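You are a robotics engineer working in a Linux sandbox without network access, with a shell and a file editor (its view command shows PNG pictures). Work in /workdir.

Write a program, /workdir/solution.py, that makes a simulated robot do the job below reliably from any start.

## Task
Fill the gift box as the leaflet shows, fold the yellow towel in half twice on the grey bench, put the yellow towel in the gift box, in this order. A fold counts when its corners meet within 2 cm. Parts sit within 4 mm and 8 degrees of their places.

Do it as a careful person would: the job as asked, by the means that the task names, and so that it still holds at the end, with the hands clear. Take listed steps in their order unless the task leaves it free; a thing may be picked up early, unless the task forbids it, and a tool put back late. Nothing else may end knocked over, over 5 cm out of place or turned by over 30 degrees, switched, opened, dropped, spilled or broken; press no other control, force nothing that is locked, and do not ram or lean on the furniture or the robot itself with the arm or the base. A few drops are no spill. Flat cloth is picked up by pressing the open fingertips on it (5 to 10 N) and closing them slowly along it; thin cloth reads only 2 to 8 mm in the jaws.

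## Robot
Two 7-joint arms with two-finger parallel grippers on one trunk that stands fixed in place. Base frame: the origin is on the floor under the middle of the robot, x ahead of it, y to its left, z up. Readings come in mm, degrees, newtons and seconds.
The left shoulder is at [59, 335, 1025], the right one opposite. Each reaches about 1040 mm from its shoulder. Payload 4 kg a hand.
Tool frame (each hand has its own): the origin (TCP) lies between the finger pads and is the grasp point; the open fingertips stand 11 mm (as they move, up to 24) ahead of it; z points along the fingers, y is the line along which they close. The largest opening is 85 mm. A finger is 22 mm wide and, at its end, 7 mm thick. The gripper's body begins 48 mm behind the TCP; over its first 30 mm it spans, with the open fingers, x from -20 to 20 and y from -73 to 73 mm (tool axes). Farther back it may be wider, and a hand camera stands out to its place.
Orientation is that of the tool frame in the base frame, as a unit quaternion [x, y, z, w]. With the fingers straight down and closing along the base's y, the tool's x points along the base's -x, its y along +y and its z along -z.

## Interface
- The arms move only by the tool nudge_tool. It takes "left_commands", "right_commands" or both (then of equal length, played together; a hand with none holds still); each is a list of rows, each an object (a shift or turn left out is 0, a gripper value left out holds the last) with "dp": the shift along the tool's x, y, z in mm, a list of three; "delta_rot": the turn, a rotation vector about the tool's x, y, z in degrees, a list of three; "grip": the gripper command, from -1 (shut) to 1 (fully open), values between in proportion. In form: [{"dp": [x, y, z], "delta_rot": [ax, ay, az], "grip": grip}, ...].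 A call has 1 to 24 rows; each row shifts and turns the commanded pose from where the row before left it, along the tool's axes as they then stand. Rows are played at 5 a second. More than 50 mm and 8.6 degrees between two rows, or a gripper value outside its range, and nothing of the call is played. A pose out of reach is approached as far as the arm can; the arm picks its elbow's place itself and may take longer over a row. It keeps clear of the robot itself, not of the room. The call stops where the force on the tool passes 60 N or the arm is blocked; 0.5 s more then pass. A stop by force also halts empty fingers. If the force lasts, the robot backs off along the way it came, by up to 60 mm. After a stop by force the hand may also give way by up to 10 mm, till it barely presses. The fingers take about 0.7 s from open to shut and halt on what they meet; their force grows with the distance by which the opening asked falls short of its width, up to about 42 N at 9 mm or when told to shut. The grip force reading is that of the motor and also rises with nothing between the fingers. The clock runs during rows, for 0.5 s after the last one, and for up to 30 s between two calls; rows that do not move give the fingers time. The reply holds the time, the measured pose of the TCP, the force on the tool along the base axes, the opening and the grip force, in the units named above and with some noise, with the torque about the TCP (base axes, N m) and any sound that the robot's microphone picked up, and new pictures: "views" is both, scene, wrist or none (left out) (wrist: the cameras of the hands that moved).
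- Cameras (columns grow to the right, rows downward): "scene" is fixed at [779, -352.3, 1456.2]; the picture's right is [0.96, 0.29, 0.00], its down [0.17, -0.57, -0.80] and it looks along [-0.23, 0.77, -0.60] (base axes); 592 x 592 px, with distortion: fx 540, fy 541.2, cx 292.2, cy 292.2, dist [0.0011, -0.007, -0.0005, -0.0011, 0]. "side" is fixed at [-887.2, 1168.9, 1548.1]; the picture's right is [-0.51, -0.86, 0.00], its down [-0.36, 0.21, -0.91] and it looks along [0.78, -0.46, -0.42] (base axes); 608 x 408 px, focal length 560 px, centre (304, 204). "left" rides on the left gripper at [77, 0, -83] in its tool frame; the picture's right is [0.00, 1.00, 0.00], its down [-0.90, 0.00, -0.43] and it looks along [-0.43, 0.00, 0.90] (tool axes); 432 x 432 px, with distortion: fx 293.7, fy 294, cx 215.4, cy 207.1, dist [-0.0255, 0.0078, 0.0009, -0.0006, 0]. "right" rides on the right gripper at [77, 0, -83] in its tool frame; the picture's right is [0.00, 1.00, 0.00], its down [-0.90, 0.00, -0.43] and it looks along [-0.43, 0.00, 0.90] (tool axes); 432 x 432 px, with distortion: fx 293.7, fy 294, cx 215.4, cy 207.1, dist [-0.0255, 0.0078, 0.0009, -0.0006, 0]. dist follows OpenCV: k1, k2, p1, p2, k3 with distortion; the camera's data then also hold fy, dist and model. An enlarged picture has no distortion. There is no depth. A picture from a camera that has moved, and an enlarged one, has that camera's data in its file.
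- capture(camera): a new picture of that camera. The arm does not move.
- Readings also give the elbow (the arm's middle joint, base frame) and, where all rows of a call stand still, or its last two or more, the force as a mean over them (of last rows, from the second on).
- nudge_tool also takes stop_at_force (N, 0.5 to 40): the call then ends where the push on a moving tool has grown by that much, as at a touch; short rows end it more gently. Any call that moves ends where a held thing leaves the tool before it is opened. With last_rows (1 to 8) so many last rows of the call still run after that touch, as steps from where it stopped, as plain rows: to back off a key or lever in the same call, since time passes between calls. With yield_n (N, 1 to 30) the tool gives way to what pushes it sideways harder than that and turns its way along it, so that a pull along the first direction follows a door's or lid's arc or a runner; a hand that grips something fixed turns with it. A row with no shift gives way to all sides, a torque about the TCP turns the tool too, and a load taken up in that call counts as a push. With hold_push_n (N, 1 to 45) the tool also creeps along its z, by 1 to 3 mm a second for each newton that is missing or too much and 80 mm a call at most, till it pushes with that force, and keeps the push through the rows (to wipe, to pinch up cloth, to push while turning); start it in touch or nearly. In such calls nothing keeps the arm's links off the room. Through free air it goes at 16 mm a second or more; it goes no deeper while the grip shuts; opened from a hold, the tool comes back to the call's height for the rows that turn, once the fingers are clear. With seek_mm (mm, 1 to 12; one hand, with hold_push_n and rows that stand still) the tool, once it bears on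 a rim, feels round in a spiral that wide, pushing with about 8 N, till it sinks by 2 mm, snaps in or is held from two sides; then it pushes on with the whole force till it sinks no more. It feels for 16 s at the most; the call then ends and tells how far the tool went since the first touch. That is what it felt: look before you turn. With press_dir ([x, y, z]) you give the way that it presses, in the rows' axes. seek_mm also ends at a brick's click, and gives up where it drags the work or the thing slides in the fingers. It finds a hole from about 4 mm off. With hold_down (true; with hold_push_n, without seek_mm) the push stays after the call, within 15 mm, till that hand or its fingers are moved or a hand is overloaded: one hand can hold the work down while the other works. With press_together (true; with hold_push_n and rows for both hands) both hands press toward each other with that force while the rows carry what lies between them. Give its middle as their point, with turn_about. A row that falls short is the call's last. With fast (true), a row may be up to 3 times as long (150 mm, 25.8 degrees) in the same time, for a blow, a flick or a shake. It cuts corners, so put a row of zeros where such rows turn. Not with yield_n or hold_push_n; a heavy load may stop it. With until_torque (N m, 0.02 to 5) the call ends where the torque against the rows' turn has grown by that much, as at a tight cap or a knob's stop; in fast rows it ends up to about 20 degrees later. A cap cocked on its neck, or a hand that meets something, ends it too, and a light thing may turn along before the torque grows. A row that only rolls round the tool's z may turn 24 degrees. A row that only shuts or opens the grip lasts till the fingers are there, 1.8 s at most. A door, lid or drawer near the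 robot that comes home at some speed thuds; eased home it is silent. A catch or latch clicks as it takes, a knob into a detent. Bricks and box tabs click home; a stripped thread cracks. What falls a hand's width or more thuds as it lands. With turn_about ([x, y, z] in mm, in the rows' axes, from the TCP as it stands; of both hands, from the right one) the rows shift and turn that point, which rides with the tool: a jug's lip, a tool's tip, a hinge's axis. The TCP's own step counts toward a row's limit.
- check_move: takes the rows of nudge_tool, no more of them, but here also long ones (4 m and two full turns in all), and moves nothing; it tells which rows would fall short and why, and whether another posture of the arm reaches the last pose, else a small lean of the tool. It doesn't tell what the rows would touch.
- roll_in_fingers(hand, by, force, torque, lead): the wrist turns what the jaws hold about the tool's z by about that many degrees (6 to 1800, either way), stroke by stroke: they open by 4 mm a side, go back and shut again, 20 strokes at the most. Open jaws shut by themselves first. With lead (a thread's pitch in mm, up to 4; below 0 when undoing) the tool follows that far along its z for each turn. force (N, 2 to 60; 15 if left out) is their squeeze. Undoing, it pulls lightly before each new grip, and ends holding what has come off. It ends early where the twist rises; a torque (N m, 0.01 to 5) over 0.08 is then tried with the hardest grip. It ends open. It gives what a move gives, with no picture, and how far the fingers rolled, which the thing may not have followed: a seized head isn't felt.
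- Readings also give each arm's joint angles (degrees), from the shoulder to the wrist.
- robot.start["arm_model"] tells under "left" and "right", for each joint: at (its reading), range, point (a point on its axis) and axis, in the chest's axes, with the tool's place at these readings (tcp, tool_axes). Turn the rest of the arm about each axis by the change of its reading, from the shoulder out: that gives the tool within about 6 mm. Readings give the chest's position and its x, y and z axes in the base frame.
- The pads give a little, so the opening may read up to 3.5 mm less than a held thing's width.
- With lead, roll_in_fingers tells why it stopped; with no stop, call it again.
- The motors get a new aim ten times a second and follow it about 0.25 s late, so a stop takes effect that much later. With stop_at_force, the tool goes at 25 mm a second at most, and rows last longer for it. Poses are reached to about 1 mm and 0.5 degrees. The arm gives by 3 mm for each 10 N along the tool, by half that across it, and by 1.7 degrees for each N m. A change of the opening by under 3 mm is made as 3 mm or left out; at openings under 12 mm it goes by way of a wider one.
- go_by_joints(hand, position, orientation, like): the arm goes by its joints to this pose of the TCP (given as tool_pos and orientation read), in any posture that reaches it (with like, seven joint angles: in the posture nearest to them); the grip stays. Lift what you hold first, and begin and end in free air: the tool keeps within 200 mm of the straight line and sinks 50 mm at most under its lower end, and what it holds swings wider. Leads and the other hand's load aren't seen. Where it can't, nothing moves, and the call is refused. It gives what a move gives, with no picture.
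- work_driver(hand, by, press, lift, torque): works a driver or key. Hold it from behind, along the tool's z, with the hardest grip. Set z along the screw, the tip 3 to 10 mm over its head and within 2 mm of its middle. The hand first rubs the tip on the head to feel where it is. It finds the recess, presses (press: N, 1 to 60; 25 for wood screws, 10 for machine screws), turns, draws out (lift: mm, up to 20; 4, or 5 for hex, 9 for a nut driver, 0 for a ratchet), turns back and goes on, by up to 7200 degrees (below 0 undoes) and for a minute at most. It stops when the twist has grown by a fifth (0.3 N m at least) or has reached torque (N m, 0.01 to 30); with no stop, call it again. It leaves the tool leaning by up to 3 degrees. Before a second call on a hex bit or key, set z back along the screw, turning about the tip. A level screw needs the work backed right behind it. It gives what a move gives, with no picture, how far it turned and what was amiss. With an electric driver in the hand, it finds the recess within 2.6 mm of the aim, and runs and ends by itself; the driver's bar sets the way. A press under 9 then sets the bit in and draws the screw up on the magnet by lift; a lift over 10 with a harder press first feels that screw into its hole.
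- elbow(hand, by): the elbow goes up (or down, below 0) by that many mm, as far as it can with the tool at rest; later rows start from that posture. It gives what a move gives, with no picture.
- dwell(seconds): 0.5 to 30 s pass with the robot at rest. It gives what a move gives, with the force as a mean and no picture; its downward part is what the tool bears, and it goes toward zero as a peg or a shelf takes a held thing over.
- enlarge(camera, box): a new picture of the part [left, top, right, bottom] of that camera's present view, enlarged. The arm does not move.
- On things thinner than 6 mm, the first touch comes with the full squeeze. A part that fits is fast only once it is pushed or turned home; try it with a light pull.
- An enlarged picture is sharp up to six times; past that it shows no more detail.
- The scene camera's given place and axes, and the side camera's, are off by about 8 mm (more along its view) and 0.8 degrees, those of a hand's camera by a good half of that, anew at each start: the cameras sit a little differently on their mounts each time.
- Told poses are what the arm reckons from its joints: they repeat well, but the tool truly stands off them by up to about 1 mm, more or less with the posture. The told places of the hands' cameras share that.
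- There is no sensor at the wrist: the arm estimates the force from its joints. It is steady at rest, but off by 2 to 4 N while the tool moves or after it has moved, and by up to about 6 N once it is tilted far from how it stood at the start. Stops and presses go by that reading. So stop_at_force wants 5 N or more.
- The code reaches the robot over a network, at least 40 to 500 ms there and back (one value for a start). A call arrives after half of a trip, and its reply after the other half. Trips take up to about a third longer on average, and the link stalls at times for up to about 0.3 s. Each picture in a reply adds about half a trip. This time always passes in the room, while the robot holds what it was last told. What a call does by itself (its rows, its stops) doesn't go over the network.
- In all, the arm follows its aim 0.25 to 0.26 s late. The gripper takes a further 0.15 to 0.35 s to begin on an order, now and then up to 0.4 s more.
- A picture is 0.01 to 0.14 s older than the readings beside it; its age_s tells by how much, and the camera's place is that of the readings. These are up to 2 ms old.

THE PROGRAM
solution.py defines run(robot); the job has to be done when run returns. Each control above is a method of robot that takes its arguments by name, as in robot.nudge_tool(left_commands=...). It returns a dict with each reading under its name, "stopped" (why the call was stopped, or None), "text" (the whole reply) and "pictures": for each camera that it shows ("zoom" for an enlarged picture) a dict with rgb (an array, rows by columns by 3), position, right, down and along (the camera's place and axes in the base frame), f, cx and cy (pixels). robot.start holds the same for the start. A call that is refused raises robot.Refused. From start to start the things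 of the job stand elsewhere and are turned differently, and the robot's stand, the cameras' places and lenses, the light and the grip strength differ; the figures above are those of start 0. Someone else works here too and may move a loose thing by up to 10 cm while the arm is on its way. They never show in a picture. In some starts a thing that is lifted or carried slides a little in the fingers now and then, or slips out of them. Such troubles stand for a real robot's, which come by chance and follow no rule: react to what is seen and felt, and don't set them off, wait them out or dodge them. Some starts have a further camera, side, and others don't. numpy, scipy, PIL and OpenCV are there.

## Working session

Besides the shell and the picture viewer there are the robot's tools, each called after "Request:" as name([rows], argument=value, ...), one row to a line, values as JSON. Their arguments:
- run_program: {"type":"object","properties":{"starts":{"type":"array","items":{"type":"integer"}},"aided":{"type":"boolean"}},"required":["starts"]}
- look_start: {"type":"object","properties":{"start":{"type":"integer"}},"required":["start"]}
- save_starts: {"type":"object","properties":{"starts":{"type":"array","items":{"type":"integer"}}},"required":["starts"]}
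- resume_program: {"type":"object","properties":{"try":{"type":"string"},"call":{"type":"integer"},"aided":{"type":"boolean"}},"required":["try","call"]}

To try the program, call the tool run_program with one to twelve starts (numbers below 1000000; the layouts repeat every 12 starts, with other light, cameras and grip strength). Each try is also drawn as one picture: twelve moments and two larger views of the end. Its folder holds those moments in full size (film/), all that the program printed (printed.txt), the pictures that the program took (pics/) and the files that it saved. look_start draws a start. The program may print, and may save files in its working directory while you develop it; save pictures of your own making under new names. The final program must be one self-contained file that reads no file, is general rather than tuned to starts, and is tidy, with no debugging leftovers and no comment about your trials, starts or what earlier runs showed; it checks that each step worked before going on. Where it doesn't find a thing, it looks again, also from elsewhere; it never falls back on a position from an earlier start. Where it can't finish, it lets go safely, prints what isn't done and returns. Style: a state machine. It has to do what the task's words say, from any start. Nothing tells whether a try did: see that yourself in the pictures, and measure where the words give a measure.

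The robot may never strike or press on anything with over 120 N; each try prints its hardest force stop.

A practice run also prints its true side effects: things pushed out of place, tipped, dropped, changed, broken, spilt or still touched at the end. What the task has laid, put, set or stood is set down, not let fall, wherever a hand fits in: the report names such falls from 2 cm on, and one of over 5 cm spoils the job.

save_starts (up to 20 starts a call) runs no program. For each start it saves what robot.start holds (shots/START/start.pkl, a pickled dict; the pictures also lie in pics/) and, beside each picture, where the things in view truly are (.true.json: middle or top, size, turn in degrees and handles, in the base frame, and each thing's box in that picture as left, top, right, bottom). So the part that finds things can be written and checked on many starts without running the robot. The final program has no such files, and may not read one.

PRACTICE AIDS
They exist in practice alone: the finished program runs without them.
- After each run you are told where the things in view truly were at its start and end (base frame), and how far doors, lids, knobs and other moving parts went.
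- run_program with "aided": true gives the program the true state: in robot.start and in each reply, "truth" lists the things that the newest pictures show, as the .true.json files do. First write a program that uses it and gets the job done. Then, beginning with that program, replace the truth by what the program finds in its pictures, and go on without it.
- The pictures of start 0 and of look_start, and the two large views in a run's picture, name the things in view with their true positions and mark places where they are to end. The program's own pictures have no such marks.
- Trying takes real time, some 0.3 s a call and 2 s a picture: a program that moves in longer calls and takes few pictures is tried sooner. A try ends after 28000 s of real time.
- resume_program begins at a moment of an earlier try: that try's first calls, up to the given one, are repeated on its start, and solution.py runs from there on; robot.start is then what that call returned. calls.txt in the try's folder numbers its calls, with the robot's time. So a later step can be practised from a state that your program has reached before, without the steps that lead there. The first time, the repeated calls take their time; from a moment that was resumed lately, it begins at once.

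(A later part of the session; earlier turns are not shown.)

```bash
cd /workdir/dev; cat m_part.py
```

```text
# ---------------------------------------------------------------- solids

class Solid:
    """A block about its middle or, with `foot` (its lower diameter), a round body that may have a `bore` in its top."""

    def __init__(self, size, foot=None, bore=None):
        self.half, self.foot, self.bore = np.array(size, float) / 2, foot, bore

    def radius(self, z):
        return self.half[0] + (self.foot / 2 - self.half[0]) * np.clip(0.5 - z / (2 * self.half[2]), 0, 1)

    def distance(self, q):
        """How far these points, in the solid's own frame, are outside it."""
        if self.foot:
            d = np.stack([np.hypot(q[..., 0], q[..., 1]) - self.radius(q[..., 2]), np.abs(q[..., 2]) - self.half[2]], axis=-1)
        else:
            d = np.abs(q) - self.half
        return np.linalg.norm(np.maximum(d, 0), axis=-1) + np.minimum(d.max(axis=-1), 0)

    def skin(self, step, open_below=False):
        """Points spread evenly over the surface, and at each the outward normal times the area it stands for."""
        def spread(low, high, shift=0.5):
            count = max(1, round((high - low) / step))
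            return low + (np.arange(count) + shift) * (high - low) / count, (high - low) / count

        points, areas, h = [], [], self.half
        if self.foot:
            heights, dz = spread(-h[2], h[2])
            rings = [(self.radius(z), z, dz, 0.0) for z in heights]
            for end in (-1, 1)[open_below:]:
                radii, dr = spread(0, self.radius(end * h[2]))
                rings += [(r, end * h[2], 0.0, end * dr) for r in radii]
            for i, (r, z, side, face) in enumerate(rings):
                arcs, ds = spread(0, 2 * math.pi * r, 0.618 * i % 1)
                out = np.column_stack([np.cos(arcs / r), np.sin(arcs / r), 0 * arcs])
                points.append(r * out + z * UP)
                areas.append(ds * (side * (out - UP * (h[0] - self.foot / 2) / (2 * h[2])) + face * UP))
        else:
            for i, j, k in ((0, 1, 2), (1, 2, 0), (2, 0, 1)):
                (u, du), (v, dv) = spread(-h[j], h[j]), spread(-h[k], h[k])
                for end in (-1, 1):
                    face = np.full((len(u) * len(v), 3), end * h[i])
                    face[:, j], face[:, k] = np.repeat(u, len(v)), np.tile(v, len(u))
                    points.append(face), areas.append(np.tile(np.eye(3)[i] * end * du * dv, (len(face), 1)))
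        return np.vstack(points).astype(np.float32), np.vstack(areas).astype(np.float32)

    def edges(self, eye, open_below=False):
        """Points on the edges and outlines that show from the eye, and the way these run there."""
        h, t, lines = self.half, np.linspace(-0.85, 0.85, 14), []
        if self.foot:
            out = np.array([heading(a) for a in range(0, 360, 10)])
            for end in (-1, 1):
                rim = self.radius(end * h[2]) * out + end * h[2] * UP
                shows = (((eye - rim) * out).sum(axis=1) > 0) | (end * eye[2] > h[2] and not (open_below and end < 0))
                lines.append((rim[shows], np.cross(UP, out[shows])))
            if self.bore and eye[2] > h[2]:
                lines.append((self.bore / 2 * out + h[2] * UP, np.cross(UP, out)))
            ratio = (h[0] + (h[0] - self.foot / 2) * (eye[2] - h[2]) / (2 * h[2])) / max(math.hypot(*eye[:2]), 1e-6)
            for side in (-1, 1) if abs(ratio) < 0.9 else ():
                way = heading(azimuth(eye) + side * math.degrees(math.acos(ratio)))
                lines.append((np.outer(self.radius(t * h[2]), way) + np.outer(t * h[2], UP), np.tile(UP, (len(t), 1))))
        else:
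            for i, j, k in ((0, 1, 2), (1, 2, 0), (2, 0, 1)):
                for a, b in ((-1, -1), (1, -1), (1, 1), (-1, 1)):
                    if a * eye[j] > h[j] or b * eye[k] > h[k]:
                        points = np.zeros((len(t), 3))
                        points[:, i], points[:, j], points[:, k] = t * h[i], a * h[j], b * h[k]
                        lines.append((points, np.tile(np.eye(3)[i], (len(t), 1))))
        return [np.vstack(column) for column in zip(*lines)]

    def corners(self):
        if self.foot:
            return np.array([heading(a) * self.radius(z) + z * UP for z in (-self.half[2], self.half[2]) for a in range(0, 360, 10)])
        return np.array([[a, b, c] for c in (-1, 1) for a, b in ((-1, -1), (1, -1), (1, 1), (-1, 1))]) * self.half


class Part:
    """One of the things for the box; `paint` is the piece of it that has its colour, with its middle `lift` mm up."""

    def __init__(self, colour, title, solid, paint=None, lift=0.0):
        self.colour, self.title, self.solid, self.paint, self.lift = colour, title, solid, paint or solid, lift
        self.reversible = paint is None and solid.foot in (None, 2 * solid.half[0])
        step = math.sqrt(np.abs(self.paint.skin(3.0)[1]).sum()) / 30
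        self.skins = [self.paint.skin(s, open_below=bool(paint)) for s in (2.0 * step, step)]

    def edges(self, eye):
        points, ways = self.solid.edges(eye)
        if self.paint is self.solid:
            return points, ways
        cap, cap_ways = self.paint.edges(eye - self.lift * UP, open_below=True)
        body = points[:, 2] < self.lift - self.paint.half[2]
        return np.vstack([points[body], cap + self.lift * UP]), np.vstack([ways[body], cap_ways])


def face_paint_stick(colour):
    return Part(colour, f"{colour} face paint stick", Solid((19, 19, 69.4), 19), Solid((18.7, 18.7, 28.4), 18.7), 20.5)


# In the order in which the leaflet has them go in.
PARTS = [Part("green", "sticker roll", Solid((43, 43, 46), 43, 18)), Part("orange", "souvenir cup", Solid((42, 42, 62), 37.4, 36)),
         Part("pink", "bead box", Solid((44, 20, 60))), Part("purple", "pin box", Solid((40, 30, 50))),
         *map(face_paint_stick, ("blue", "red", "teal", "black"))]


# ---------------------------------------------------------------- seeing the parts

def painted(view, corner_sets, margin):
    """The pixels that these convex bodies cover, widened by `margin` pixels."""
    mask = np.zeros(view.rgb.shape[:2], np.uint8)
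    for corners in corner_sets:
        hull = cv2.convexHull(np.clip(view.project(corners), -4000, 4000).round().astype(np.int32))
        cv2.fillConvexPoly(mask, hull, 1)
        cv2.polylines(mask, [hull], True, 1, 1 + 2 * round(margin))
    return mask > 0


@cached
def behind_fingers(view):
    if view.tool is None:
        return np.zeros(view.rgb.shape[:2], bool)
    return painted(view, [view.tool.apply(piece) for piece in finger_pieces(view.opening)], view.f[0] / 60)


@cached
def off_bench(view):
    """The pixels outside the bench's top, which is the largest patch of plain grey."""
    if view.whole:
        pixels = np.stack(np.meshgrid(*map(np.arange, view.size)), axis=-1)
        return sample(off_bench(view.whole).astype(np.float32), view.whole.project(view.pose.p + 1e4 * view.rays(pixels))) > 0.5
    _, saturation, value = shades(view)
    labels, _ = ndimage.label(ndimage.binary_opening((saturation < 0.2) & (value > 0.68), iterations=3))
    patch = np.argwhere(labels == np.bincount(labels[labels > 0], minlength=1).argmax())[:, ::-1].astype(np.int32)
    return cv2.fillConvexPoly(np.ones(labels.shape, np.uint8), cv2.convexHull(patch), 0) > 0


@cached
def evidence(view, part):
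    """1 where a pixel has the part's colour, -1 where it shows something behind it, near 0 where it cannot tell."""
    colour, gap = part.colour, 1 + 2 * round(part.paint.half.min() * view.f[0] / 1000)
    own = cv2.morphologyEx(tint(view, colour), cv2.MORPH_CLOSE, np.ones((gap, gap), np.uint8))
    others = [tint(view, other.colour) for other in PARTS if other.colour not in (colour, "black")]
    unsure = np.maximum.reduce([*others, ramp(0.33 - shades(view)[2], 0.1) * (colour != "black")])
    told = own - (1 - own) * (1 - 0.85 * unsure)
    if colour in ("black", "green"):
        told[off_bench(view)] = np.minimum(told[off_bench(view)], -0.05)
    told[behind_fingers(view)] = 0
    return told


def coverage(view, image, skin, p, R):
    """The image summed over the picture of this skin (in mm2) at each of these places; also the picture's whole area."""
    (points, areas), camera = skin, view.pose
    turned, middle = (camera.R.T @ R).astype(np.float32), camera.local(p).astype(np.float32)
    q = points @ turned.transpose(0, 2, 1) + middle[:, None]
    depth = np.maximum(q[..., 2], 20)
    facing = -(np.einsum("mi,mij->mj", middle, turned) @ areas.T + (areas * points).sum(axis=1))
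    pixels = q[..., :2] / depth[..., None] * view.f.astype(np.float32) + view.c.astype(np.float32)
    weight = np.maximum(facing, 0) * (np.median(depth[:, 0]) ** 2 / depth ** 3)
    return (weight * sample(image, pixels)).sum(axis=1), weight.sum(axis=1)


def scores(views, part, p, R, fine=True):
    """How much of the part's colour its painted piece covers at each of these places, less what else it covers."""
    return sum(coverage(view, evidence(view, part), part.skins[fine], p, R)[0] for view in views)


def agreement(view, part, pose):
    """The share of the part's painted piece that the view can tell about, and the share that shows its colour."""
    told, place = evidence(view, part), (pose.apply(part.lift * UP)[None], pose.R[None])
    (seen, area), (right, _) = (coverage(view, image, part.skins[1], *place) for image in (np.abs(told), np.maximum(told, 0)))
    return float(seen[0] / area[0]), float(right[0] / area[0])


def settle(views, part, pose, shift, spin, rounds=14, count=90):
    """The best place near this one for the painted piece; `shift` (mm) and `spin` (deg) are the spreads by axis."""
    random, spread = np.random.default_rng(0), np.r_[np.broadcast_to(shift, 3), np.radians(np.broadcast_to(spin, 3))]
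    mean, root = np.zeros(6), np.diag(spread)
    for i in range(rounds):
        x = mean + random.standard_normal((count, 6)) @ root.T
        score = scores(views, part, pose.p + x[:, :3], Rotation.from_rotvec(x[:, 3:]).as_matrix() @ pose.R, i > rounds / 2)
        best = x[np.argsort(-score)[:count // 6]]
        scatter = 0.7 * (best - mean).T @ (best - mean) / len(best) + 0.3 * root @ root.T
        mean, root = best.mean(axis=0), np.linalg.cholesky(scatter + 1e-12 * np.eye(6))
    pose = pose.nudged(mean)
    return float(scores(views, part, pose.p[None], pose.R[None])[0]), pose


def resting_turns(part):
    """The ways in which the part may stand or lie."""
    faces = [np.eye(3), turn([0, 1, 0], 90), turn([1, 0, 0], 90)]
    if part.solid.foot:
        return np.array([faces[0], *(turn(UP, a) @ turn([0, 1, 0], tilt) for tilt, step in ((20, 60), (90, 15)) for a in range(0, 360, step))])
    return np.array([turn(UP, a) @ face for face in faces for a in range(0, 180, 15)])


def blobs(views, part, low, high, count=2):
    """The middles of the places within this region that have the part's colour in all views."""
    grid = np.stack(np.meshgrid(*(np.arange(a, b, 6.0) for a, b in zip(low, high)), indexing="ij"), axis=-1)
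    votes = np.array([sample(evidence(view, part), view.project(grid)) for view in views])
    solid = ((np.maximum(votes, 0).sum(axis=0) > 1.3) & (votes.min(axis=0) > -0.5)) * votes.sum(axis=0)
    size = part.paint.half.mean() / 10
    score = ndimage.gaussian_filter(solid, size, mode="constant") - ndimage.gaussian_filter(solid, 2 * size, mode="constant")
    peaks = (score == ndimage.maximum_filter(score, 9)) & (score > 0.1)
    return grid[peaks][np.argsort(-score[peaks])[:count]]


def first_fits(views, part, middle):
    """Scores and poses of the painted piece near this point, with no guess at how it is turned."""
    turns = resting_turns(part)
    shifts = np.array([[x, y, z] for x in (-5, 0, 5) for y in (-5, 0, 5) for z in (-7, 0, 7)], float)
    rough = scores(views, part, np.tile(middle + shifts, (len(turns), 1)), np.repeat(turns, len(shifts), axis=0), False).reshape(len(turns), -1)
    starts = []
    for i in np.argsort(-rough.max(axis=1)):
        if part.solid.foot:
            new = all(turns[i][:, 2] @ start.R[:, 2] < 0.8 for start in starts)
        else:
            new = all(np.abs(np.diag(turns[i].T @ start.R)).min() < 0.8 for start in starts)
        if new and len(starts) < 5:
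            starts.append(Pose(middle + shifts[rough[i].argmax()], turns[i]))
    return [settle(views, part, start, 3.5, 8.0, 9, 54) for start in starts]


@cached
def log_colour(view):
    return np.log(balanced(view) + 25).astype(np.float32)


def edge_offsets(view, part, pose, reach):
    """The part's edge points in the view, the way across each edge, how far along that way it is seen, and how clearly."""
    points, ways = part.edges(pose.local(view.pose.p))
    points = pose.apply(points)
    across = unit(np.cross(points - view.pose.p, ways @ pose.R.T))
    t, step = np.linspace(-reach - 1, reach + 1, 41, retstep=True)
    pixels = view.project(points[:, None] + t[:, None] * across[:, None])
    change = np.linalg.norm(ndimage.gaussian_filter1d(sample(log_colour(view), pixels), 0.3 / step, axis=1, order=1), axis=2) / step
    rows, i = np.arange(len(points)), (change * np.exp(-0.5 * (t / reach) ** 2))[:, 3:-3].argmax(axis=1) + 3
    a, b, c = change[rows, i - 1], change[rows, i], change[rows, i + 1]
    offsets = t[i] + step * np.clip((a - c) / np.minimum(2 * (a - 2 * b + c), -1e-6), -2, 2)
    shown = view.inside(pixels, 1).all(axis=1) & (sample(behind_fingers(view).astype(np.float32), pixels[:, 20:21])[:, 0] < 0.5)
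    clarity = np.clip((b - 0.05) / 0.2, 0, 1) * np.where((b >= a) & (b >= c), 1.0, 0.3)
    return points[shown], across[shown], offsets[shown], clarity[shown]


def refine(views, part, pose, freedom, slack=1.0, reaches=(4.0, 3.0, 2.0, 1.5, 1.0, 0.7)):
    """Fits the part's edges to the pictures; returns its pose and the share of its edge points that agree.

    The rows of `freedom` are the shifts (mm) and turns (rad) that are to be expected; each view may be off by `slack` mm."""
    count, x = len(freedom), np.zeros(len(freedom) + 3 * len(views))
    for reach in reaches:
        rows, offsets, weights, fitted = [], [], [], pose.nudged(x[:count] @ freedom)
        for i, view in enumerate(views):
            own = slice(count + 3 * i, count + 3 * i + 3)
            placed = fitted.shifted(slack * x[own])
            points, across, offset, weight = edge_offsets(view, part, placed, reach)
            row = np.zeros((len(points), len(x)))
            row[:, :count], row[:, own] = np.hstack([across, np.cross(points - placed.p, across)]) @ freedom.T, slack * across
            rows.append(row), offsets.append(offset), weights.append(weight)
        J, offsets, weights, step = np.vstack(rows), np.concatenate(offsets), np.concatenate(weights), np.zeros(len(x))
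        for softness in (0.8, 0.5, 0.3, 0.3):
            w = 2.0 * weights / (1 + ((offsets - J @ step) / (softness * reach)) ** 2)
            step = np.linalg.solve(J.T * w @ J + np.eye(len(x)), J.T * w @ offsets - x)
        x += step
    return pose.nudged(x[:count] @ freedom), float(weights[np.abs(offsets - J @ step) < 0.35].sum() / max(len(offsets), 30))


FREE = np.diag([5.0, 5.0, 5.0, 0.2, 0.2, 0.2])
SLIDING = FREE[[0, 1, 5]]
OVER = Pose([0, 0, 0], turn([1, 0, 0], 180))


def lowest(part, pose):
    return pose.apply(part.solid.corners())[:, 2].min()


def merit(views, part, pose):
    """From 0 to 2, how well the edges and the colour of a part at rest agree with the views; also the refined pose."""
    pose, edges = refine(views, part, pose, FREE)
    seen, right = np.sum([agreement(view, part, pose) for view in views], axis=0)
    low, tilt = lowest(part, pose), angle_between(pose.R[:, 2], UP)
    unlikely = 0.05 * max(0.0, -4 - low) + np.clip(0.02 * (low - 13), 0, 0.2) + 0.15 * (30 < tilt < 70 or tilt > 110)
    return edges + right / max(seen, 1.6) - unlikely, pose


def best_fit(views, closeups, part, middle):
    """The merit and the pose of the part whose colour shows at this point."""
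    fits = sorted(first_fits(views, part, middle), key=lambda fit: -fit[0])
    poses = [pose * Pose(-part.lift * UP) for score, pose in fits[:4] if score >= min(0.7 * fits[0][0], fits[0][0])]
    poses += [poses[0] * Pose(2 * part.lift * UP) * OVER] if part.solid.foot else []
    poses += [Pose(poses[0].p, frame(UP, np.cross(poses[0].R[:, 1], UP)))] if abs(poses[0].R[2, 2]) > 0.9 else []
    fits = [merit(closeups, part, pose) for pose in poses]
    note(part.colour, [round(float(f[0]), 2) for f in fits])  #D
    best, pose = max(fits, key=lambda fit: fit[0])
    return best, pose * OVER if part.reversible and pose.R[2, 2] < 0 else pose


def lettering(views, part, pose):
    """How much more it looks as if a box's lettered end were its top than its bottom (mm2 of face in view)."""
    points, areas = part.skins[1]
    inner = (np.abs(points[:, :2]) < 0.75 * part.solid.half[:2]).all(axis=1)
    total = 0.0
    for view in views:
        pale = ramp(0.3 - shades(view)[1], 0.1) * ~behind_fingers(view) - 0.1 * tint(view, part.colour)
        for end in (-1, 1):
            face = inner & (end * areas[:, 2] > 0)
            if end * unit(pose.local(view.pose.p))[2] > 0.25:
                total += 10 * end * coverage(view, pale.astype(np.float32), (points[face], areas[face]), pose.p[None], pose.R[None])[0][0]
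    return total


def at_rest(views, part, pose):
    """The pose set exactly upright or flat, on the bench or the board, where it is nearly so."""
    if part.solid.foot and abs(pose.R[2, 2]) < 0.999:
        pose = Pose(pose.p, frame(pose.R[:, 2], -UP))
    axis = np.abs(pose.R[2]).argmax()
    up = pose.R[:, axis] * np.sign(pose.R[2, axis])
    tilt = angle_between(up, UP)
    if tilt < 3.0 and (axis == 2 or part.colour != "orange"):
        pose = Pose(pose.p, turn(np.cross(up, UP), tilt) @ pose.R)
    for floor in (0.0, BOARD_TOP):
        if abs(lowest(part, pose) - floor) < 3.5:
            return refine(views, part, pose.shifted((floor - lowest(part, pose)) * UP), SLIDING, reaches=(2.0, 1.0, 0.7))[0]
    return pose


# ---------------------------------------------------------------- seeing what else is in the way

BOARD_TOP = 9.0


class Board:
    """The wooden board that the parts came on: a slab with four blocks."""

    pieces = [(Solid((130, 270, BOARD_TOP)), np.array([0, 0, BOARD_TOP / 2]))]
    pieces += [(Solid((32, 32, 14)), np.array([42.0, y, BOARD_TOP + 7])) for y in (-101.3, -33.8, 33.8, 101.3)]

    def edges(self, eye):
        found = [(solid.edges(eye - middle), middle) for solid, middle in self.pieces]
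        return np.vstack([points + middle for (points, _), middle in found]), np.vstack([ways for (_, ways), _ in found])

    def find(self, views):
        def pattern(x, y):
            return 2.0 * ((np.abs(x) < 65) & (np.abs(y) < 135)) - ((np.abs(x) < 85) & (np.abs(y) < 155))

        score, pose = flat_matches(views[0], 2 * tint(views[0], "wood") - 1, BOARD_TOP, pattern)[0]
        fits = [refine(views, self, pose * Pose([0, 0, 0], turn(UP, a)), SLIDING, reaches=(7.0, 5.0, 3.0, 2.0)) for a in (0, 180)]
        note('BOARD', score, [round(f[1], 2) for f in fits])  #D
        return max(fits, key=lambda fit: fit[1])[0] if score > 22000 else None


def leaflet_obstacle(view):
    """A slab for the leaflet, which leans back from its lower edge at the back of the bench."""
    _, saturation, value = shades(view)
    white = ndimage.binary_opening((value > 1.22) & (saturation < 0.15), iterations=2)
    points = view.on_level(np.argwhere(white)[:, ::-1], 0.0)
    points = points[(points[:, 1] > 330) & (points[:, 0] > -300)]
    if len(points) < 150:
        return []
    front = np.percentile(points[:, 1], 0.5)
    left = points[points[:, 1] < front + 60, 0].min()
    return [(Solid((450, 100, 330)), Pose([left + 215, front - 5, 0], turn([1, 0, 0], -30)) * Pose([0, 50, 150]))]


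def heap_obstacle(view):
    """A block for the towel's heap."""
    try:
        ring = outline(view, 20.0)
    except Trouble:
        return []
    (x, y), size, yaw = cv2.minAreaRect(ring[:, :2].astype(np.float32))
    return [(Solid((size[0] - 15, size[1] - 15, 60)), Pose([x, y, 30], turn(UP, yaw)))]


def box_obstacles(box):
    pieces = [((101.2, 270, INSERT_TOP), -94.4, 0), ((290, 270, 4), 0, 0)]
    pieces += [wall for side in (-1, 1) for wall in (((3, 270, 36), side * 143.5, 0), ((290, 3, 36), 0, side * 133.5))]
    return [(Solid(size), box * Pose([x, y, size[2] / 2])) for size, x, y in pieces]
```

```bash
cd /workdir/dev; cat m_pack.py e32.py d_exp.py d_rec.py mk lib.py
```

```text
# ---------------------------------------------------------------- filling the box

RIGHT_PARKED = Pose([400.0, -350.0, 260.0], tool_down(75))
SURVEY_SIDES = (((-15, 18), (195, 18), (250, 20)), ((30, 22), (150, 22), (90, -15)))


class Moved(Trouble):
    """Something is no longer where it was seen."""


class Packing:
    """The left hand's work on the parts, and what is known about the things on the bench."""

    def __init__(self, rig):
        self.rig, self.arm = rig, rig.left
        self.box = self.board = None
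        self.scenery, self.loose, self.seated = [], {}, []
        self.part = self.held = None

    def poses(self):
        return {**self.loose, **{part: self.box * seat(part) for part in self.seated}}

    def obstacles(self, but=None):
        board = [(solid, self.board * Pose(middle)) for solid, middle in Board.pieces]
        return self.scenery + board + box_obstacles(self.box) + [(p.solid, pose) for p, pose in self.poses().items() if p is not but]

    # Looking

    def look_from(self, target, side, tilt, distance):
        self.rig.travel(self.arm, viewpoint(self.arm, np.array(target, float), side, tilt, distance), opening=None if self.held else 85.0)
        return self.rig.look("left", steady=True)

    def hidden(self, view, points):
        """Which of these points on the insert lie behind the fingers or a part."""
        bodies = [(self.box * seat(part)).apply(np.maximum(part.solid.corners(), [-99, -99, POCKET_DEPTH + 3 - part.solid.half[2]]))
                  for part in self.seated] if self.box else []
        mask = behind_fingers(view) | painted(view, bodies, 0)
        if self.held:
            mask |= painted(view, [(view.tool * self.held).apply(self.part.solid.corners())], 6)
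        return sample(mask.astype(np.float32), view.project(points)[None])[0] > 0.1

    def find_box(self):
        for x, y in ([self.box.p[:2]] if self.box else []) + [(300, 230), (420, 200), (150, 200)]:
            view = self.look_from([x, y, 0], 90, -17, 520)
            box = find_box(view)
            if box:
                self.box = box
                note('BOX', box.p, azimuth(box.R[:, 0]))  #D
                return view
        raise Trouble("the gift box was not found")

    def calibrate(self):
        """Learns from views all round the insert how the hand's camera sits on its mount."""
        insert = self.box.apply([-92, 0, INSERT_TOP])
        outward = azimuth(insert - self.arm.kin.shoulder)
        views = [self.look_from(insert, outward + side, tilt, 380) for side, tilt in ((90, -35), (90, 20), (0, -25), (-90, 20), (-90, -35))]
        box, _ = fit_box(views, self.box, calibrate=True, reaches=(10.0, 6.0, 3.0, 1.5))
        agreeing = [fit_box([view], box, reaches=(1.5,))[1] for view in views]
        note('CALIB', agreeing, box.p, azimuth(box.R[:, 0]), views[0].mount[:3], np.degrees(views[0].mount[3:]) * 10)  #D
        if min(agreeing) < 60:
            views[0].mount[:] = 0
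            raise Moved("the views of the box do not agree")
        self.box = box

    def survey(self, parts, target, sides):
        """Looks at the bench round the target from three sides, and notes the poses of the parts found there."""
        region = (target[0] - 290, -50, 4), (target[0] + 290, 440, 125)
        wholes, closeups = [self.look_from(at_height(target, 0) + [0, 30, 0], 90, -17, 520)], {part: [] for part in parts}
        for side, tilt in sides:
            view = self.look_from(at_height(target, 30), side, tilt, 400)
            wholes.append(view)
            for part in parts:
                for spot in blobs(wholes, part, *region, count=3 if part.colour == "black" else 1):
                    if view.inside(view.project(spot), 10):
                        closeups[part].append(self.rig.look_at("left", spot, 60))
        for part in parts:
            for spot in blobs(wholes, part, *region, count=3):
                near = [view for view in closeups[part] if view.inside(view.project(spot), 70)]
                merit, pose = best_fit(wholes, near, part, spot) if len(near) > 1 else (0, None)
                if merit > 1.25:
                    self.loose[part] = self.right_way_up(part, at_rest(near, part, pose), near)
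                    note('PART', part.colour, merit * 100, self.loose[part].p, self.loose[part].R[:, 2] * 100, true_error(self.rig, part, self.loose[part]))  #D
                    break
        return wholes

    def right_way_up(self, part, pose, views):
        """A box has its lettering on top; where neither end showed, it is looked at."""
        if part.solid.foot:
            return pose
        told = lettering(views, part, pose)
        note('LETTERS', part.colour, told)  #D
        return pose if told > 0 else pose * OVER

    def take_stock(self, target):
        """Finds the parts that are not yet in the box, the board, and what else is in the way."""
        wanted, self.loose = [part for part in PARTS if part not in self.seated], {}
        wholes = self.survey(wanted, target, SURVEY_SIDES[0])
        self.board = Board().find(wholes) or self.board
        if self.board is None:
            raise Trouble("the board was not found")
        self.scenery = leaflet_obstacle(wholes[0]) + heap_obstacle(wholes[0])
        note('SCENERY', self.board.p, azimuth(self.board.R[:, 0]), [(s.half.round(), p.p.round()) for s, p in self.scenery])  #D
        for sides, x in ((1, target[0]), (0, target[0] + 280), (0, self.box.p[0]), (1, target[0] - 120)):
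            missing = [part for part in wanted if part not in self.loose]
            if missing:
                self.survey(missing, np.array([x, 190.0, 0.0]), SURVEY_SIDES[sides])

    # Taking

    def take(self, part, move):
        """Grips the part as planned, if a last look finds all as it was, and lifts it."""
        rig, arm, reach, pose = self.rig, self.arm, move.take, self.loose[part]
        rig.travel(arm, reach.above, [reach.pose], opening=reach.opening)
        view = rig.look("left", steady=True)
        for other, place in self.loose.items():
            seen, right = agreement(view, other, place)
            if seen > 0.5 and right < 0.55 * seen:
                raise Moved(f"the {other.title} has moved")
        seen_at, edges = refine([rig.look_at("left", pose.p, 48)], part, pose, 0.5 * SLIDING, slack=0.0)
        note('TAKE', part.colour, f'cost {move.cost:.1f} tilt {move.grasp.tilt} down {move.grasp.down} open {reach.opening} edges {edges:.2f}', seen_at.p - pose.p, true_error(rig, part, seen_at))  #D
        if edges < 0.3:
            raise Moved(f"the {part.title} has moved")
        reach = Reach(seen_at * pose.inverse() * reach.pose, reach.opening, 60)
        fingertips = reach.pose.apply(hand_points(reach.opening))[:, 2].min()
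        rig.go({arm: [reach.raised(max(25, pose.apply(part.solid.corners())[:, 2].max() + 12 - fingertips))]}, speed=120.0)
        if rig.move({arm: [reach.pose]}, speed=25.0, stop_at_force=7):
            rig.move({arm: [reach.raised(35), reach.above]}, speed=80.0)
            raise Moved(f"the fingers met something on their way to the {part.title}")
        rig.grip([arm], move.grasp.width - 5)
        note('GRIP', arm.width, 'for', move.grasp.width, arm.read('finger_force'), arm.force, arm.pose.p - reach.pose.p)  #D
        if not -4.5 < arm.width - move.grasp.width < 2:
            rig.grip([arm], reach.opening)
            rig.move({arm: [reach.raised(35), reach.above]}, speed=80.0)
            raise Moved(f"the fingers did not close on the {part.title} as they should")
        del self.loose[part]
        self.part, self.held = part, move.grasp.tool.inverse()
        self.carry([reach.raised(35), Pose(at_height(reach.above.p, move.take.above.p[2]), reach.pose.R)], speed=100.0)

    def check_hold(self):
        if self.arm.width < self.arm.opening + 1:
            self.held = None
            raise Moved(f"the {self.part.title} slipped from the fingers")

    def carry(self, poses, **options):
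        why = self.rig.move({self.arm: poses}, **options)
        self.check_hold()
        if why:
            raise Trouble(f"the {self.part.title} could not be carried on ({why})")

    # Putting

    def measure_hold(self):
        """Finds from the picture how the part sits in the fingers."""
        part, tool = self.part, self.arm.pose
        view = self.rig.look_at("left", (tool * self.held).p, part.solid.half[2] + 14)
        freedom = np.diag([3.0, 1.0, 3.0, 0.01, 0.06, 0.01]) @ np.kron(np.eye(2), tool.R.T)
        pose, edges = refine([view], part, tool * self.held, freedom, slack=0.0)
        shift = (tool.inverse() * pose).p - self.held.p  #D
        note('HOLD', f'{edges:.2f}', shift, np.degrees(to_rotvec((tool.inverse() * pose).R @ self.held.R.T)), 'prior', true_error(self.rig, part, tool * self.held), 'fit', true_error(self.rig, part, pose))  #D
        if edges > 0.35:
            self.held = tool.inverse() * pose

    def see_box(self, reaches):
        view = self.rig.look("left", steady=True)
        box, agreeing = fit_box([view], self.box, self.hidden, reaches=reaches)
        points = self.box.apply(EDGE_POINTS[EDGE_TRUST == 1])
        due = (view.inside(view.project(points), 10) & ~self.hidden(view, points)).sum()
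        note('SEEBOX', agreeing, 'of', due, (box.p - self.box.p), azimuth(self.box.R.T @ box.R[:, 0]) * 10)  #D
        if due > 25:
            if agreeing < 0.35 * due:
                raise Moved("the box has moved")
            self.box = box

    def insert(self, move):
        """Sets the held part into its pocket."""
        rig, arm, part, reach = self.rig, self.arm, self.part, move.put
        goal = self.box.inverse() * reach.pose * move.grasp.tool.inverse()

        def over(height):
            return (self.box * goal * self.held.inverse()).shifted(height * UP)

        rig.travel(arm, reach.above, [reach.pose])
        self.check_hold()
        self.see_box((8.0, 4.0, 2.0, 1.2))
        self.measure_hold()
        self.carry([over(POCKET_DEPTH + 55), over(POCKET_DEPTH + 12)], speed=70.0)
        self.see_box((3.0, 1.5, 1.0))
        self.measure_hold()
        self.carry([over(POCKET_DEPTH + 6)], speed=40.0)
        why = rig.move({arm: [over(-6)]}, speed=20.0, stop_at_force=6)
        note('IN', why and why[:60], self.box.R.T @ (arm.pose.p - over(0).p), arm.force)  #D
        if (arm.pose.p - over(0).p)[2] > 5:
            reply = rig.call("nudge_tool", left_commands=[{}] * 2, hold_push_n=8, seek_mm=5, press_dir=(-arm.pose.R[2]).tolist())
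            note('SEEK', reply['stopped'], self.box.R.T @ (arm.pose.p - over(0).p), arm.force)  #D
        self.release(reach.opening)
        self.seated.append(part)

    def release(self, opening):
        reach = Reach(self.arm.pose, opening, 90)
        self.rig.grip([self.arm], opening)
        self.held = None
        self.rig.move({self.arm: [reach.raised(35), reach.above]}, speed=100.0)

    def set_aside(self, move):
        """Sets the held part down on the bench."""
        rig, arm, part, reach = self.rig, self.arm, self.part, move.put
        rig.travel(arm, reach.above, [reach.pose])
        self.check_hold()
        rig.look("left", steady=True)
        self.measure_hold()
        pose = reach.pose * move.grasp.tool.inverse() * self.held.inverse()
        self.carry([pose.shifted(15 * UP)], speed=80.0)
        why = rig.move({arm: [pose.shifted(-5 * UP)]}, speed=15.0, stop_at_force=5)
        note('ASIDE', why and why[:60], arm.pose.p - pose.p, arm.force)  #D
        self.loose[part] = pose * self.held
        self.release(reach.opening)
def run(robot):
    rig = Rig(robot, BENCH); s = Packing(rig)
    rig.travel(rig.right, RIGHT_PARKED)
    s.find_box(); s.calibrate(); s.take_stock(np.array([-270.0, 190.0, 0.0])); fails = 0
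    while len(s.seated) < 8 and fails < 3:
        part = PARTS[len(s.seated)]
        try:
            obs = s.obstacles(part); move = plan_move(s.arm, part, s.loose[part], alike(part, s.box * seat(part)), obs)
            if move and move.cost < 7: s.take(part, move); s.insert(move)
            else: move = plan_aside(s.arm, part, s.loose[part], obs); s.take(part, move); s.set_aside(move)
        except (Trouble, robot.Refused) as e:
            note('TROUBLE', e); fails += 1
            if s.held: break
            s.take_stock(s.board.p)
    s.look_from(s.box.p, 90, -17, 450); print('seated', len(s.seated), 'fails', fails)

BENCH = Pose(510 * heading(45) + 740 * UP, turn(UP, -45))
def truth(rig, name, key='centre'):
    for t in rig.readings.get('truth', []):
        if t['name'] == name and key in t: return t
def corners(rig):
    t = truth(rig, 'yellow towel')
    return None if t is None else rig.base.apply(t['own_corners'])
def near_corner(rig, p):
    C = corners(rig)
    if C is None: return None
    i = int(np.argmin(np.linalg.norm(C - p, axis=1))); return f'c{i}{(C[i] - p).round().astype(int).tolist()}'
def true_rect(rig, t):
    P = rig.base * Pose(t.get('centre', t.get('top')), turn(UP, t['yaw']))
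    return P.apply([[a * t['size'][0] / 2, b * t['size'][1] / 2, 0] for a, b in ((-1, -1), (1, -1), (1, 1), (-1, 1))])
def true_bounds(rig):
    c = true_rect(rig, truth(rig, 'gift box')); e = np.vstack([np.linspace(c[i], c[i - 1], 60) for i in range(4)]); b = e[e[:, 1] < 270, 0].min(); k = truth(rig, 'keepsake board')
    k = true_rect(rig, k)[:, 0].max() if k else b - 410
    return k, b
def true_error(rig, part, pose):
    for t in rig.readings.get('truth', []):
        if t['name'].startswith(part.colour) and 'centre' in t:
            return f"err{(pose.p - rig.base.apply(t['centre'])).round(1).tolist()} tilt {angle_between(pose.R[:, 2], UP):.1f}/{t['tilt']}".replace(', ', ',')


import pickle, time as _time, traceback
class Recorder:
    def __init__(s, robot):
        s._r, s.start, s.Refused, s.log, s.n = robot, robot.start, robot.Refused, [], 0
        s.log.append(('start', {}, s.strip(robot.start))); s.t0 = _time.time()
        s.f = open('log.txt', 'w'); s.clock = 0
    def strip(s, r):
        r = dict(r); r['pictures'] = {k: {a: b for a, b in p.items() if a != 'rgb'} for k, p in r.get('pictures', {}).items()}
        return r
    def note(s, *a):
        s.f.write(f'[{s.n} {s.clock:.1f}] ' + ' '.join(str(np.round(x, 1).tolist()) if isinstance(x, (np.ndarray, float)) else str(x) for x in a) + '\n'); s.f.flush()
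    def __getattr__(s, name):
        def f(**kw):
            t = _time.time()
            try: r = getattr(s._r, name)(**kw)
            except s.Refused as e:
                s.note('REFUSED', name, str(e)[:300]); raise
            s.n += 1; s.clock = r.get('clock', s.clock)
            s.log.append((name, kw, s.strip(r)))
            hands = [h for h in ('left', 'right') if h + '_commands' in kw or kw.get('hand') == h]
            msg = ' '.join(f"{h[0]}{r[h+'_tool_pos']} w{r[h+'_width']} F{r[h+'_force']} J{[round(a) for a in r[h+'_joint angles']]}" for h in hands if h + '_tool_pos' in r)
            opt = {k: v for k, v in kw.items() if not k.endswith('commands') and k not in ('position', 'orientation', 'like', 'hand')}
            s.note('  .', name[:5], opt or '', msg, r['stopped'] or '', r.get('sound', '') or '', f'({_time.time()-t:.0f}s)')
            odd = [l for l in r['text'].split('\n') if not l.startswith(('clock', 'left_', 'right_', 'chest', 'taken')) and 'joints allow' not in l and 'times; it' not in l and l != r['stopped']]
            if odd: s.note('  !', odd)
            return r
        return f
    def save(s):
        s.note('real', _time.time() - s.t0)
        pickle.dump(s.log, open('log.pkl', 'wb'))
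note = None
def run(robot, _run=run):
    global note
    rec = Recorder(robot); note = rec.note
    try: _run(rec)
    except Exception:
        rec.note(traceback.format_exc()); print(traceback.format_exc()[-80:])
    finally: rec.save()
#!/bin/sh
cd /workdir/dev; cat m_geo.py m_kin.py m_rig.py d_exp.py "$@" d_rec.py > ../solution.py; python3 -m py_compile ../solution.py; date
import pickle, glob, json, sys, os
def load(*mods):
    g = sys._getframe(1).f_globals
    for m in mods: exec(compile(open(f'/workdir/dev/{m}.py').read(), m, 'exec'), g)
def pic(path):
    import cv2, numpy as np
    d = json.load(open(path[:-4] + '.json')); d['rgb'] = cv2.imread(path)[..., ::-1].copy(); return d
def views(run, cam=None):
    """(call number, picture dict, reply) of each captured picture of a run"""
    d = glob.glob(f'/workdir/runs/{run}')[0]; log = pickle.load(open(d + '/log.pkl', 'rb'))
    acc = {}
    for i, (n, k, r) in enumerate(log): acc = {**acc, **r}; log[i] = (n, k, acc)
    caps = [(i, c, r) for i, (n, k, r) in enumerate(log) if i for c in r['pictures']]
    fs = [f for f in sorted(glob.glob(d + '/pics/*.png')) if '/000_' not in f]
    return {i: (pic(f), r) for f, (i, c, r) in zip(fs, caps) if cam in (None, c)}
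def wrist(V, k, m, cam='left'):
    g = sys._getframe(1).f_globals; base = g['BENCH'].inverse(); p, r = V[k]
    return g['View'](p, cam, base, m, base * g['Pose'](r[cam + '_tool_pos'], g['Rotation'].from_quat(r[cam + '_orientation']).as_matrix()))
def things(s):
    T = {}
    for f in sorted(glob.glob(f'/workdir/shots/{s}/pics/*.true.json')):
        for t in json.load(open(f))['things']:
            if 'centre' in t: T[t['name'].split()[0]] = t
    return T
def data30(s):
    """overview, calibration, survey views, zooms {name: [views]} of run 030"""
    import numpy as np
    g = sys._getframe(1).f_globals; base = g['BENCH'].inverse(); m = np.zeros(6)
    V = views(f'030_start{s}'); names = [l.split()[3] for l in open(f'/workdir/runs/030_start{s}/log.txt') if 'ZOOM' in l]; full, zooms = [], {}
    for k in sorted(V):
        p, r = V[k]; T = base * g['Pose'](r['left_tool_pos'], g['Rotation'].from_quat(r['left_orientation']).as_matrix())
        if p['f'] < 300: full.append(g['View'](p, 'left', base, m, T))
        else: zooms.setdefault(names.pop(0), []).append(g['View'](p, 'left', base, m, T, full[-1]))
    return full[:2], full[2:7], full[7:], zooms
def replay(run):
    """{call: View} of a run's left/right pictures, with the calibrated mount taken from the log"""
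    import numpy as np, re
    g = sys._getframe(1).f_globals; base = g['BENCH'].inverse(); m = np.zeros(6); out = {}; whole = {}
    for l in open(f'/workdir/runs/{run}/log.txt'):
        if 'CALIB' in l: a, b = re.findall(r'\[([^\[\]]*)\]', l)[-2:]; m[:3] = eval(a); m[3:] = np.radians(eval(b)) / 10
    log = pickle.load(open(f'/workdir/runs/{run}/log.pkl', 'rb'))
    for k, (p, r) in views(run).items():
        cam = log[k][1].get('camera'); hand = cam in ('left', 'right')
        T = base * g['Pose'](r[cam + '_tool_pos'], g['Rotation'].from_quat(r[cam + '_orientation']).as_matrix()) if hand else None
        out[k] = g['View'](p, cam, base, m if cam == 'left' else np.zeros(6), T, whole.get(cam) if log[k][0] == 'enlarge' else None, r[cam + '_width'] if hand else None)
        out[k].truth = {t['name'].split()[0]: t for t in r.get('truth', []) if 'centre' in t}
        if log[k][0] != 'enlarge': whole[cam] = out[k]
    return out
```

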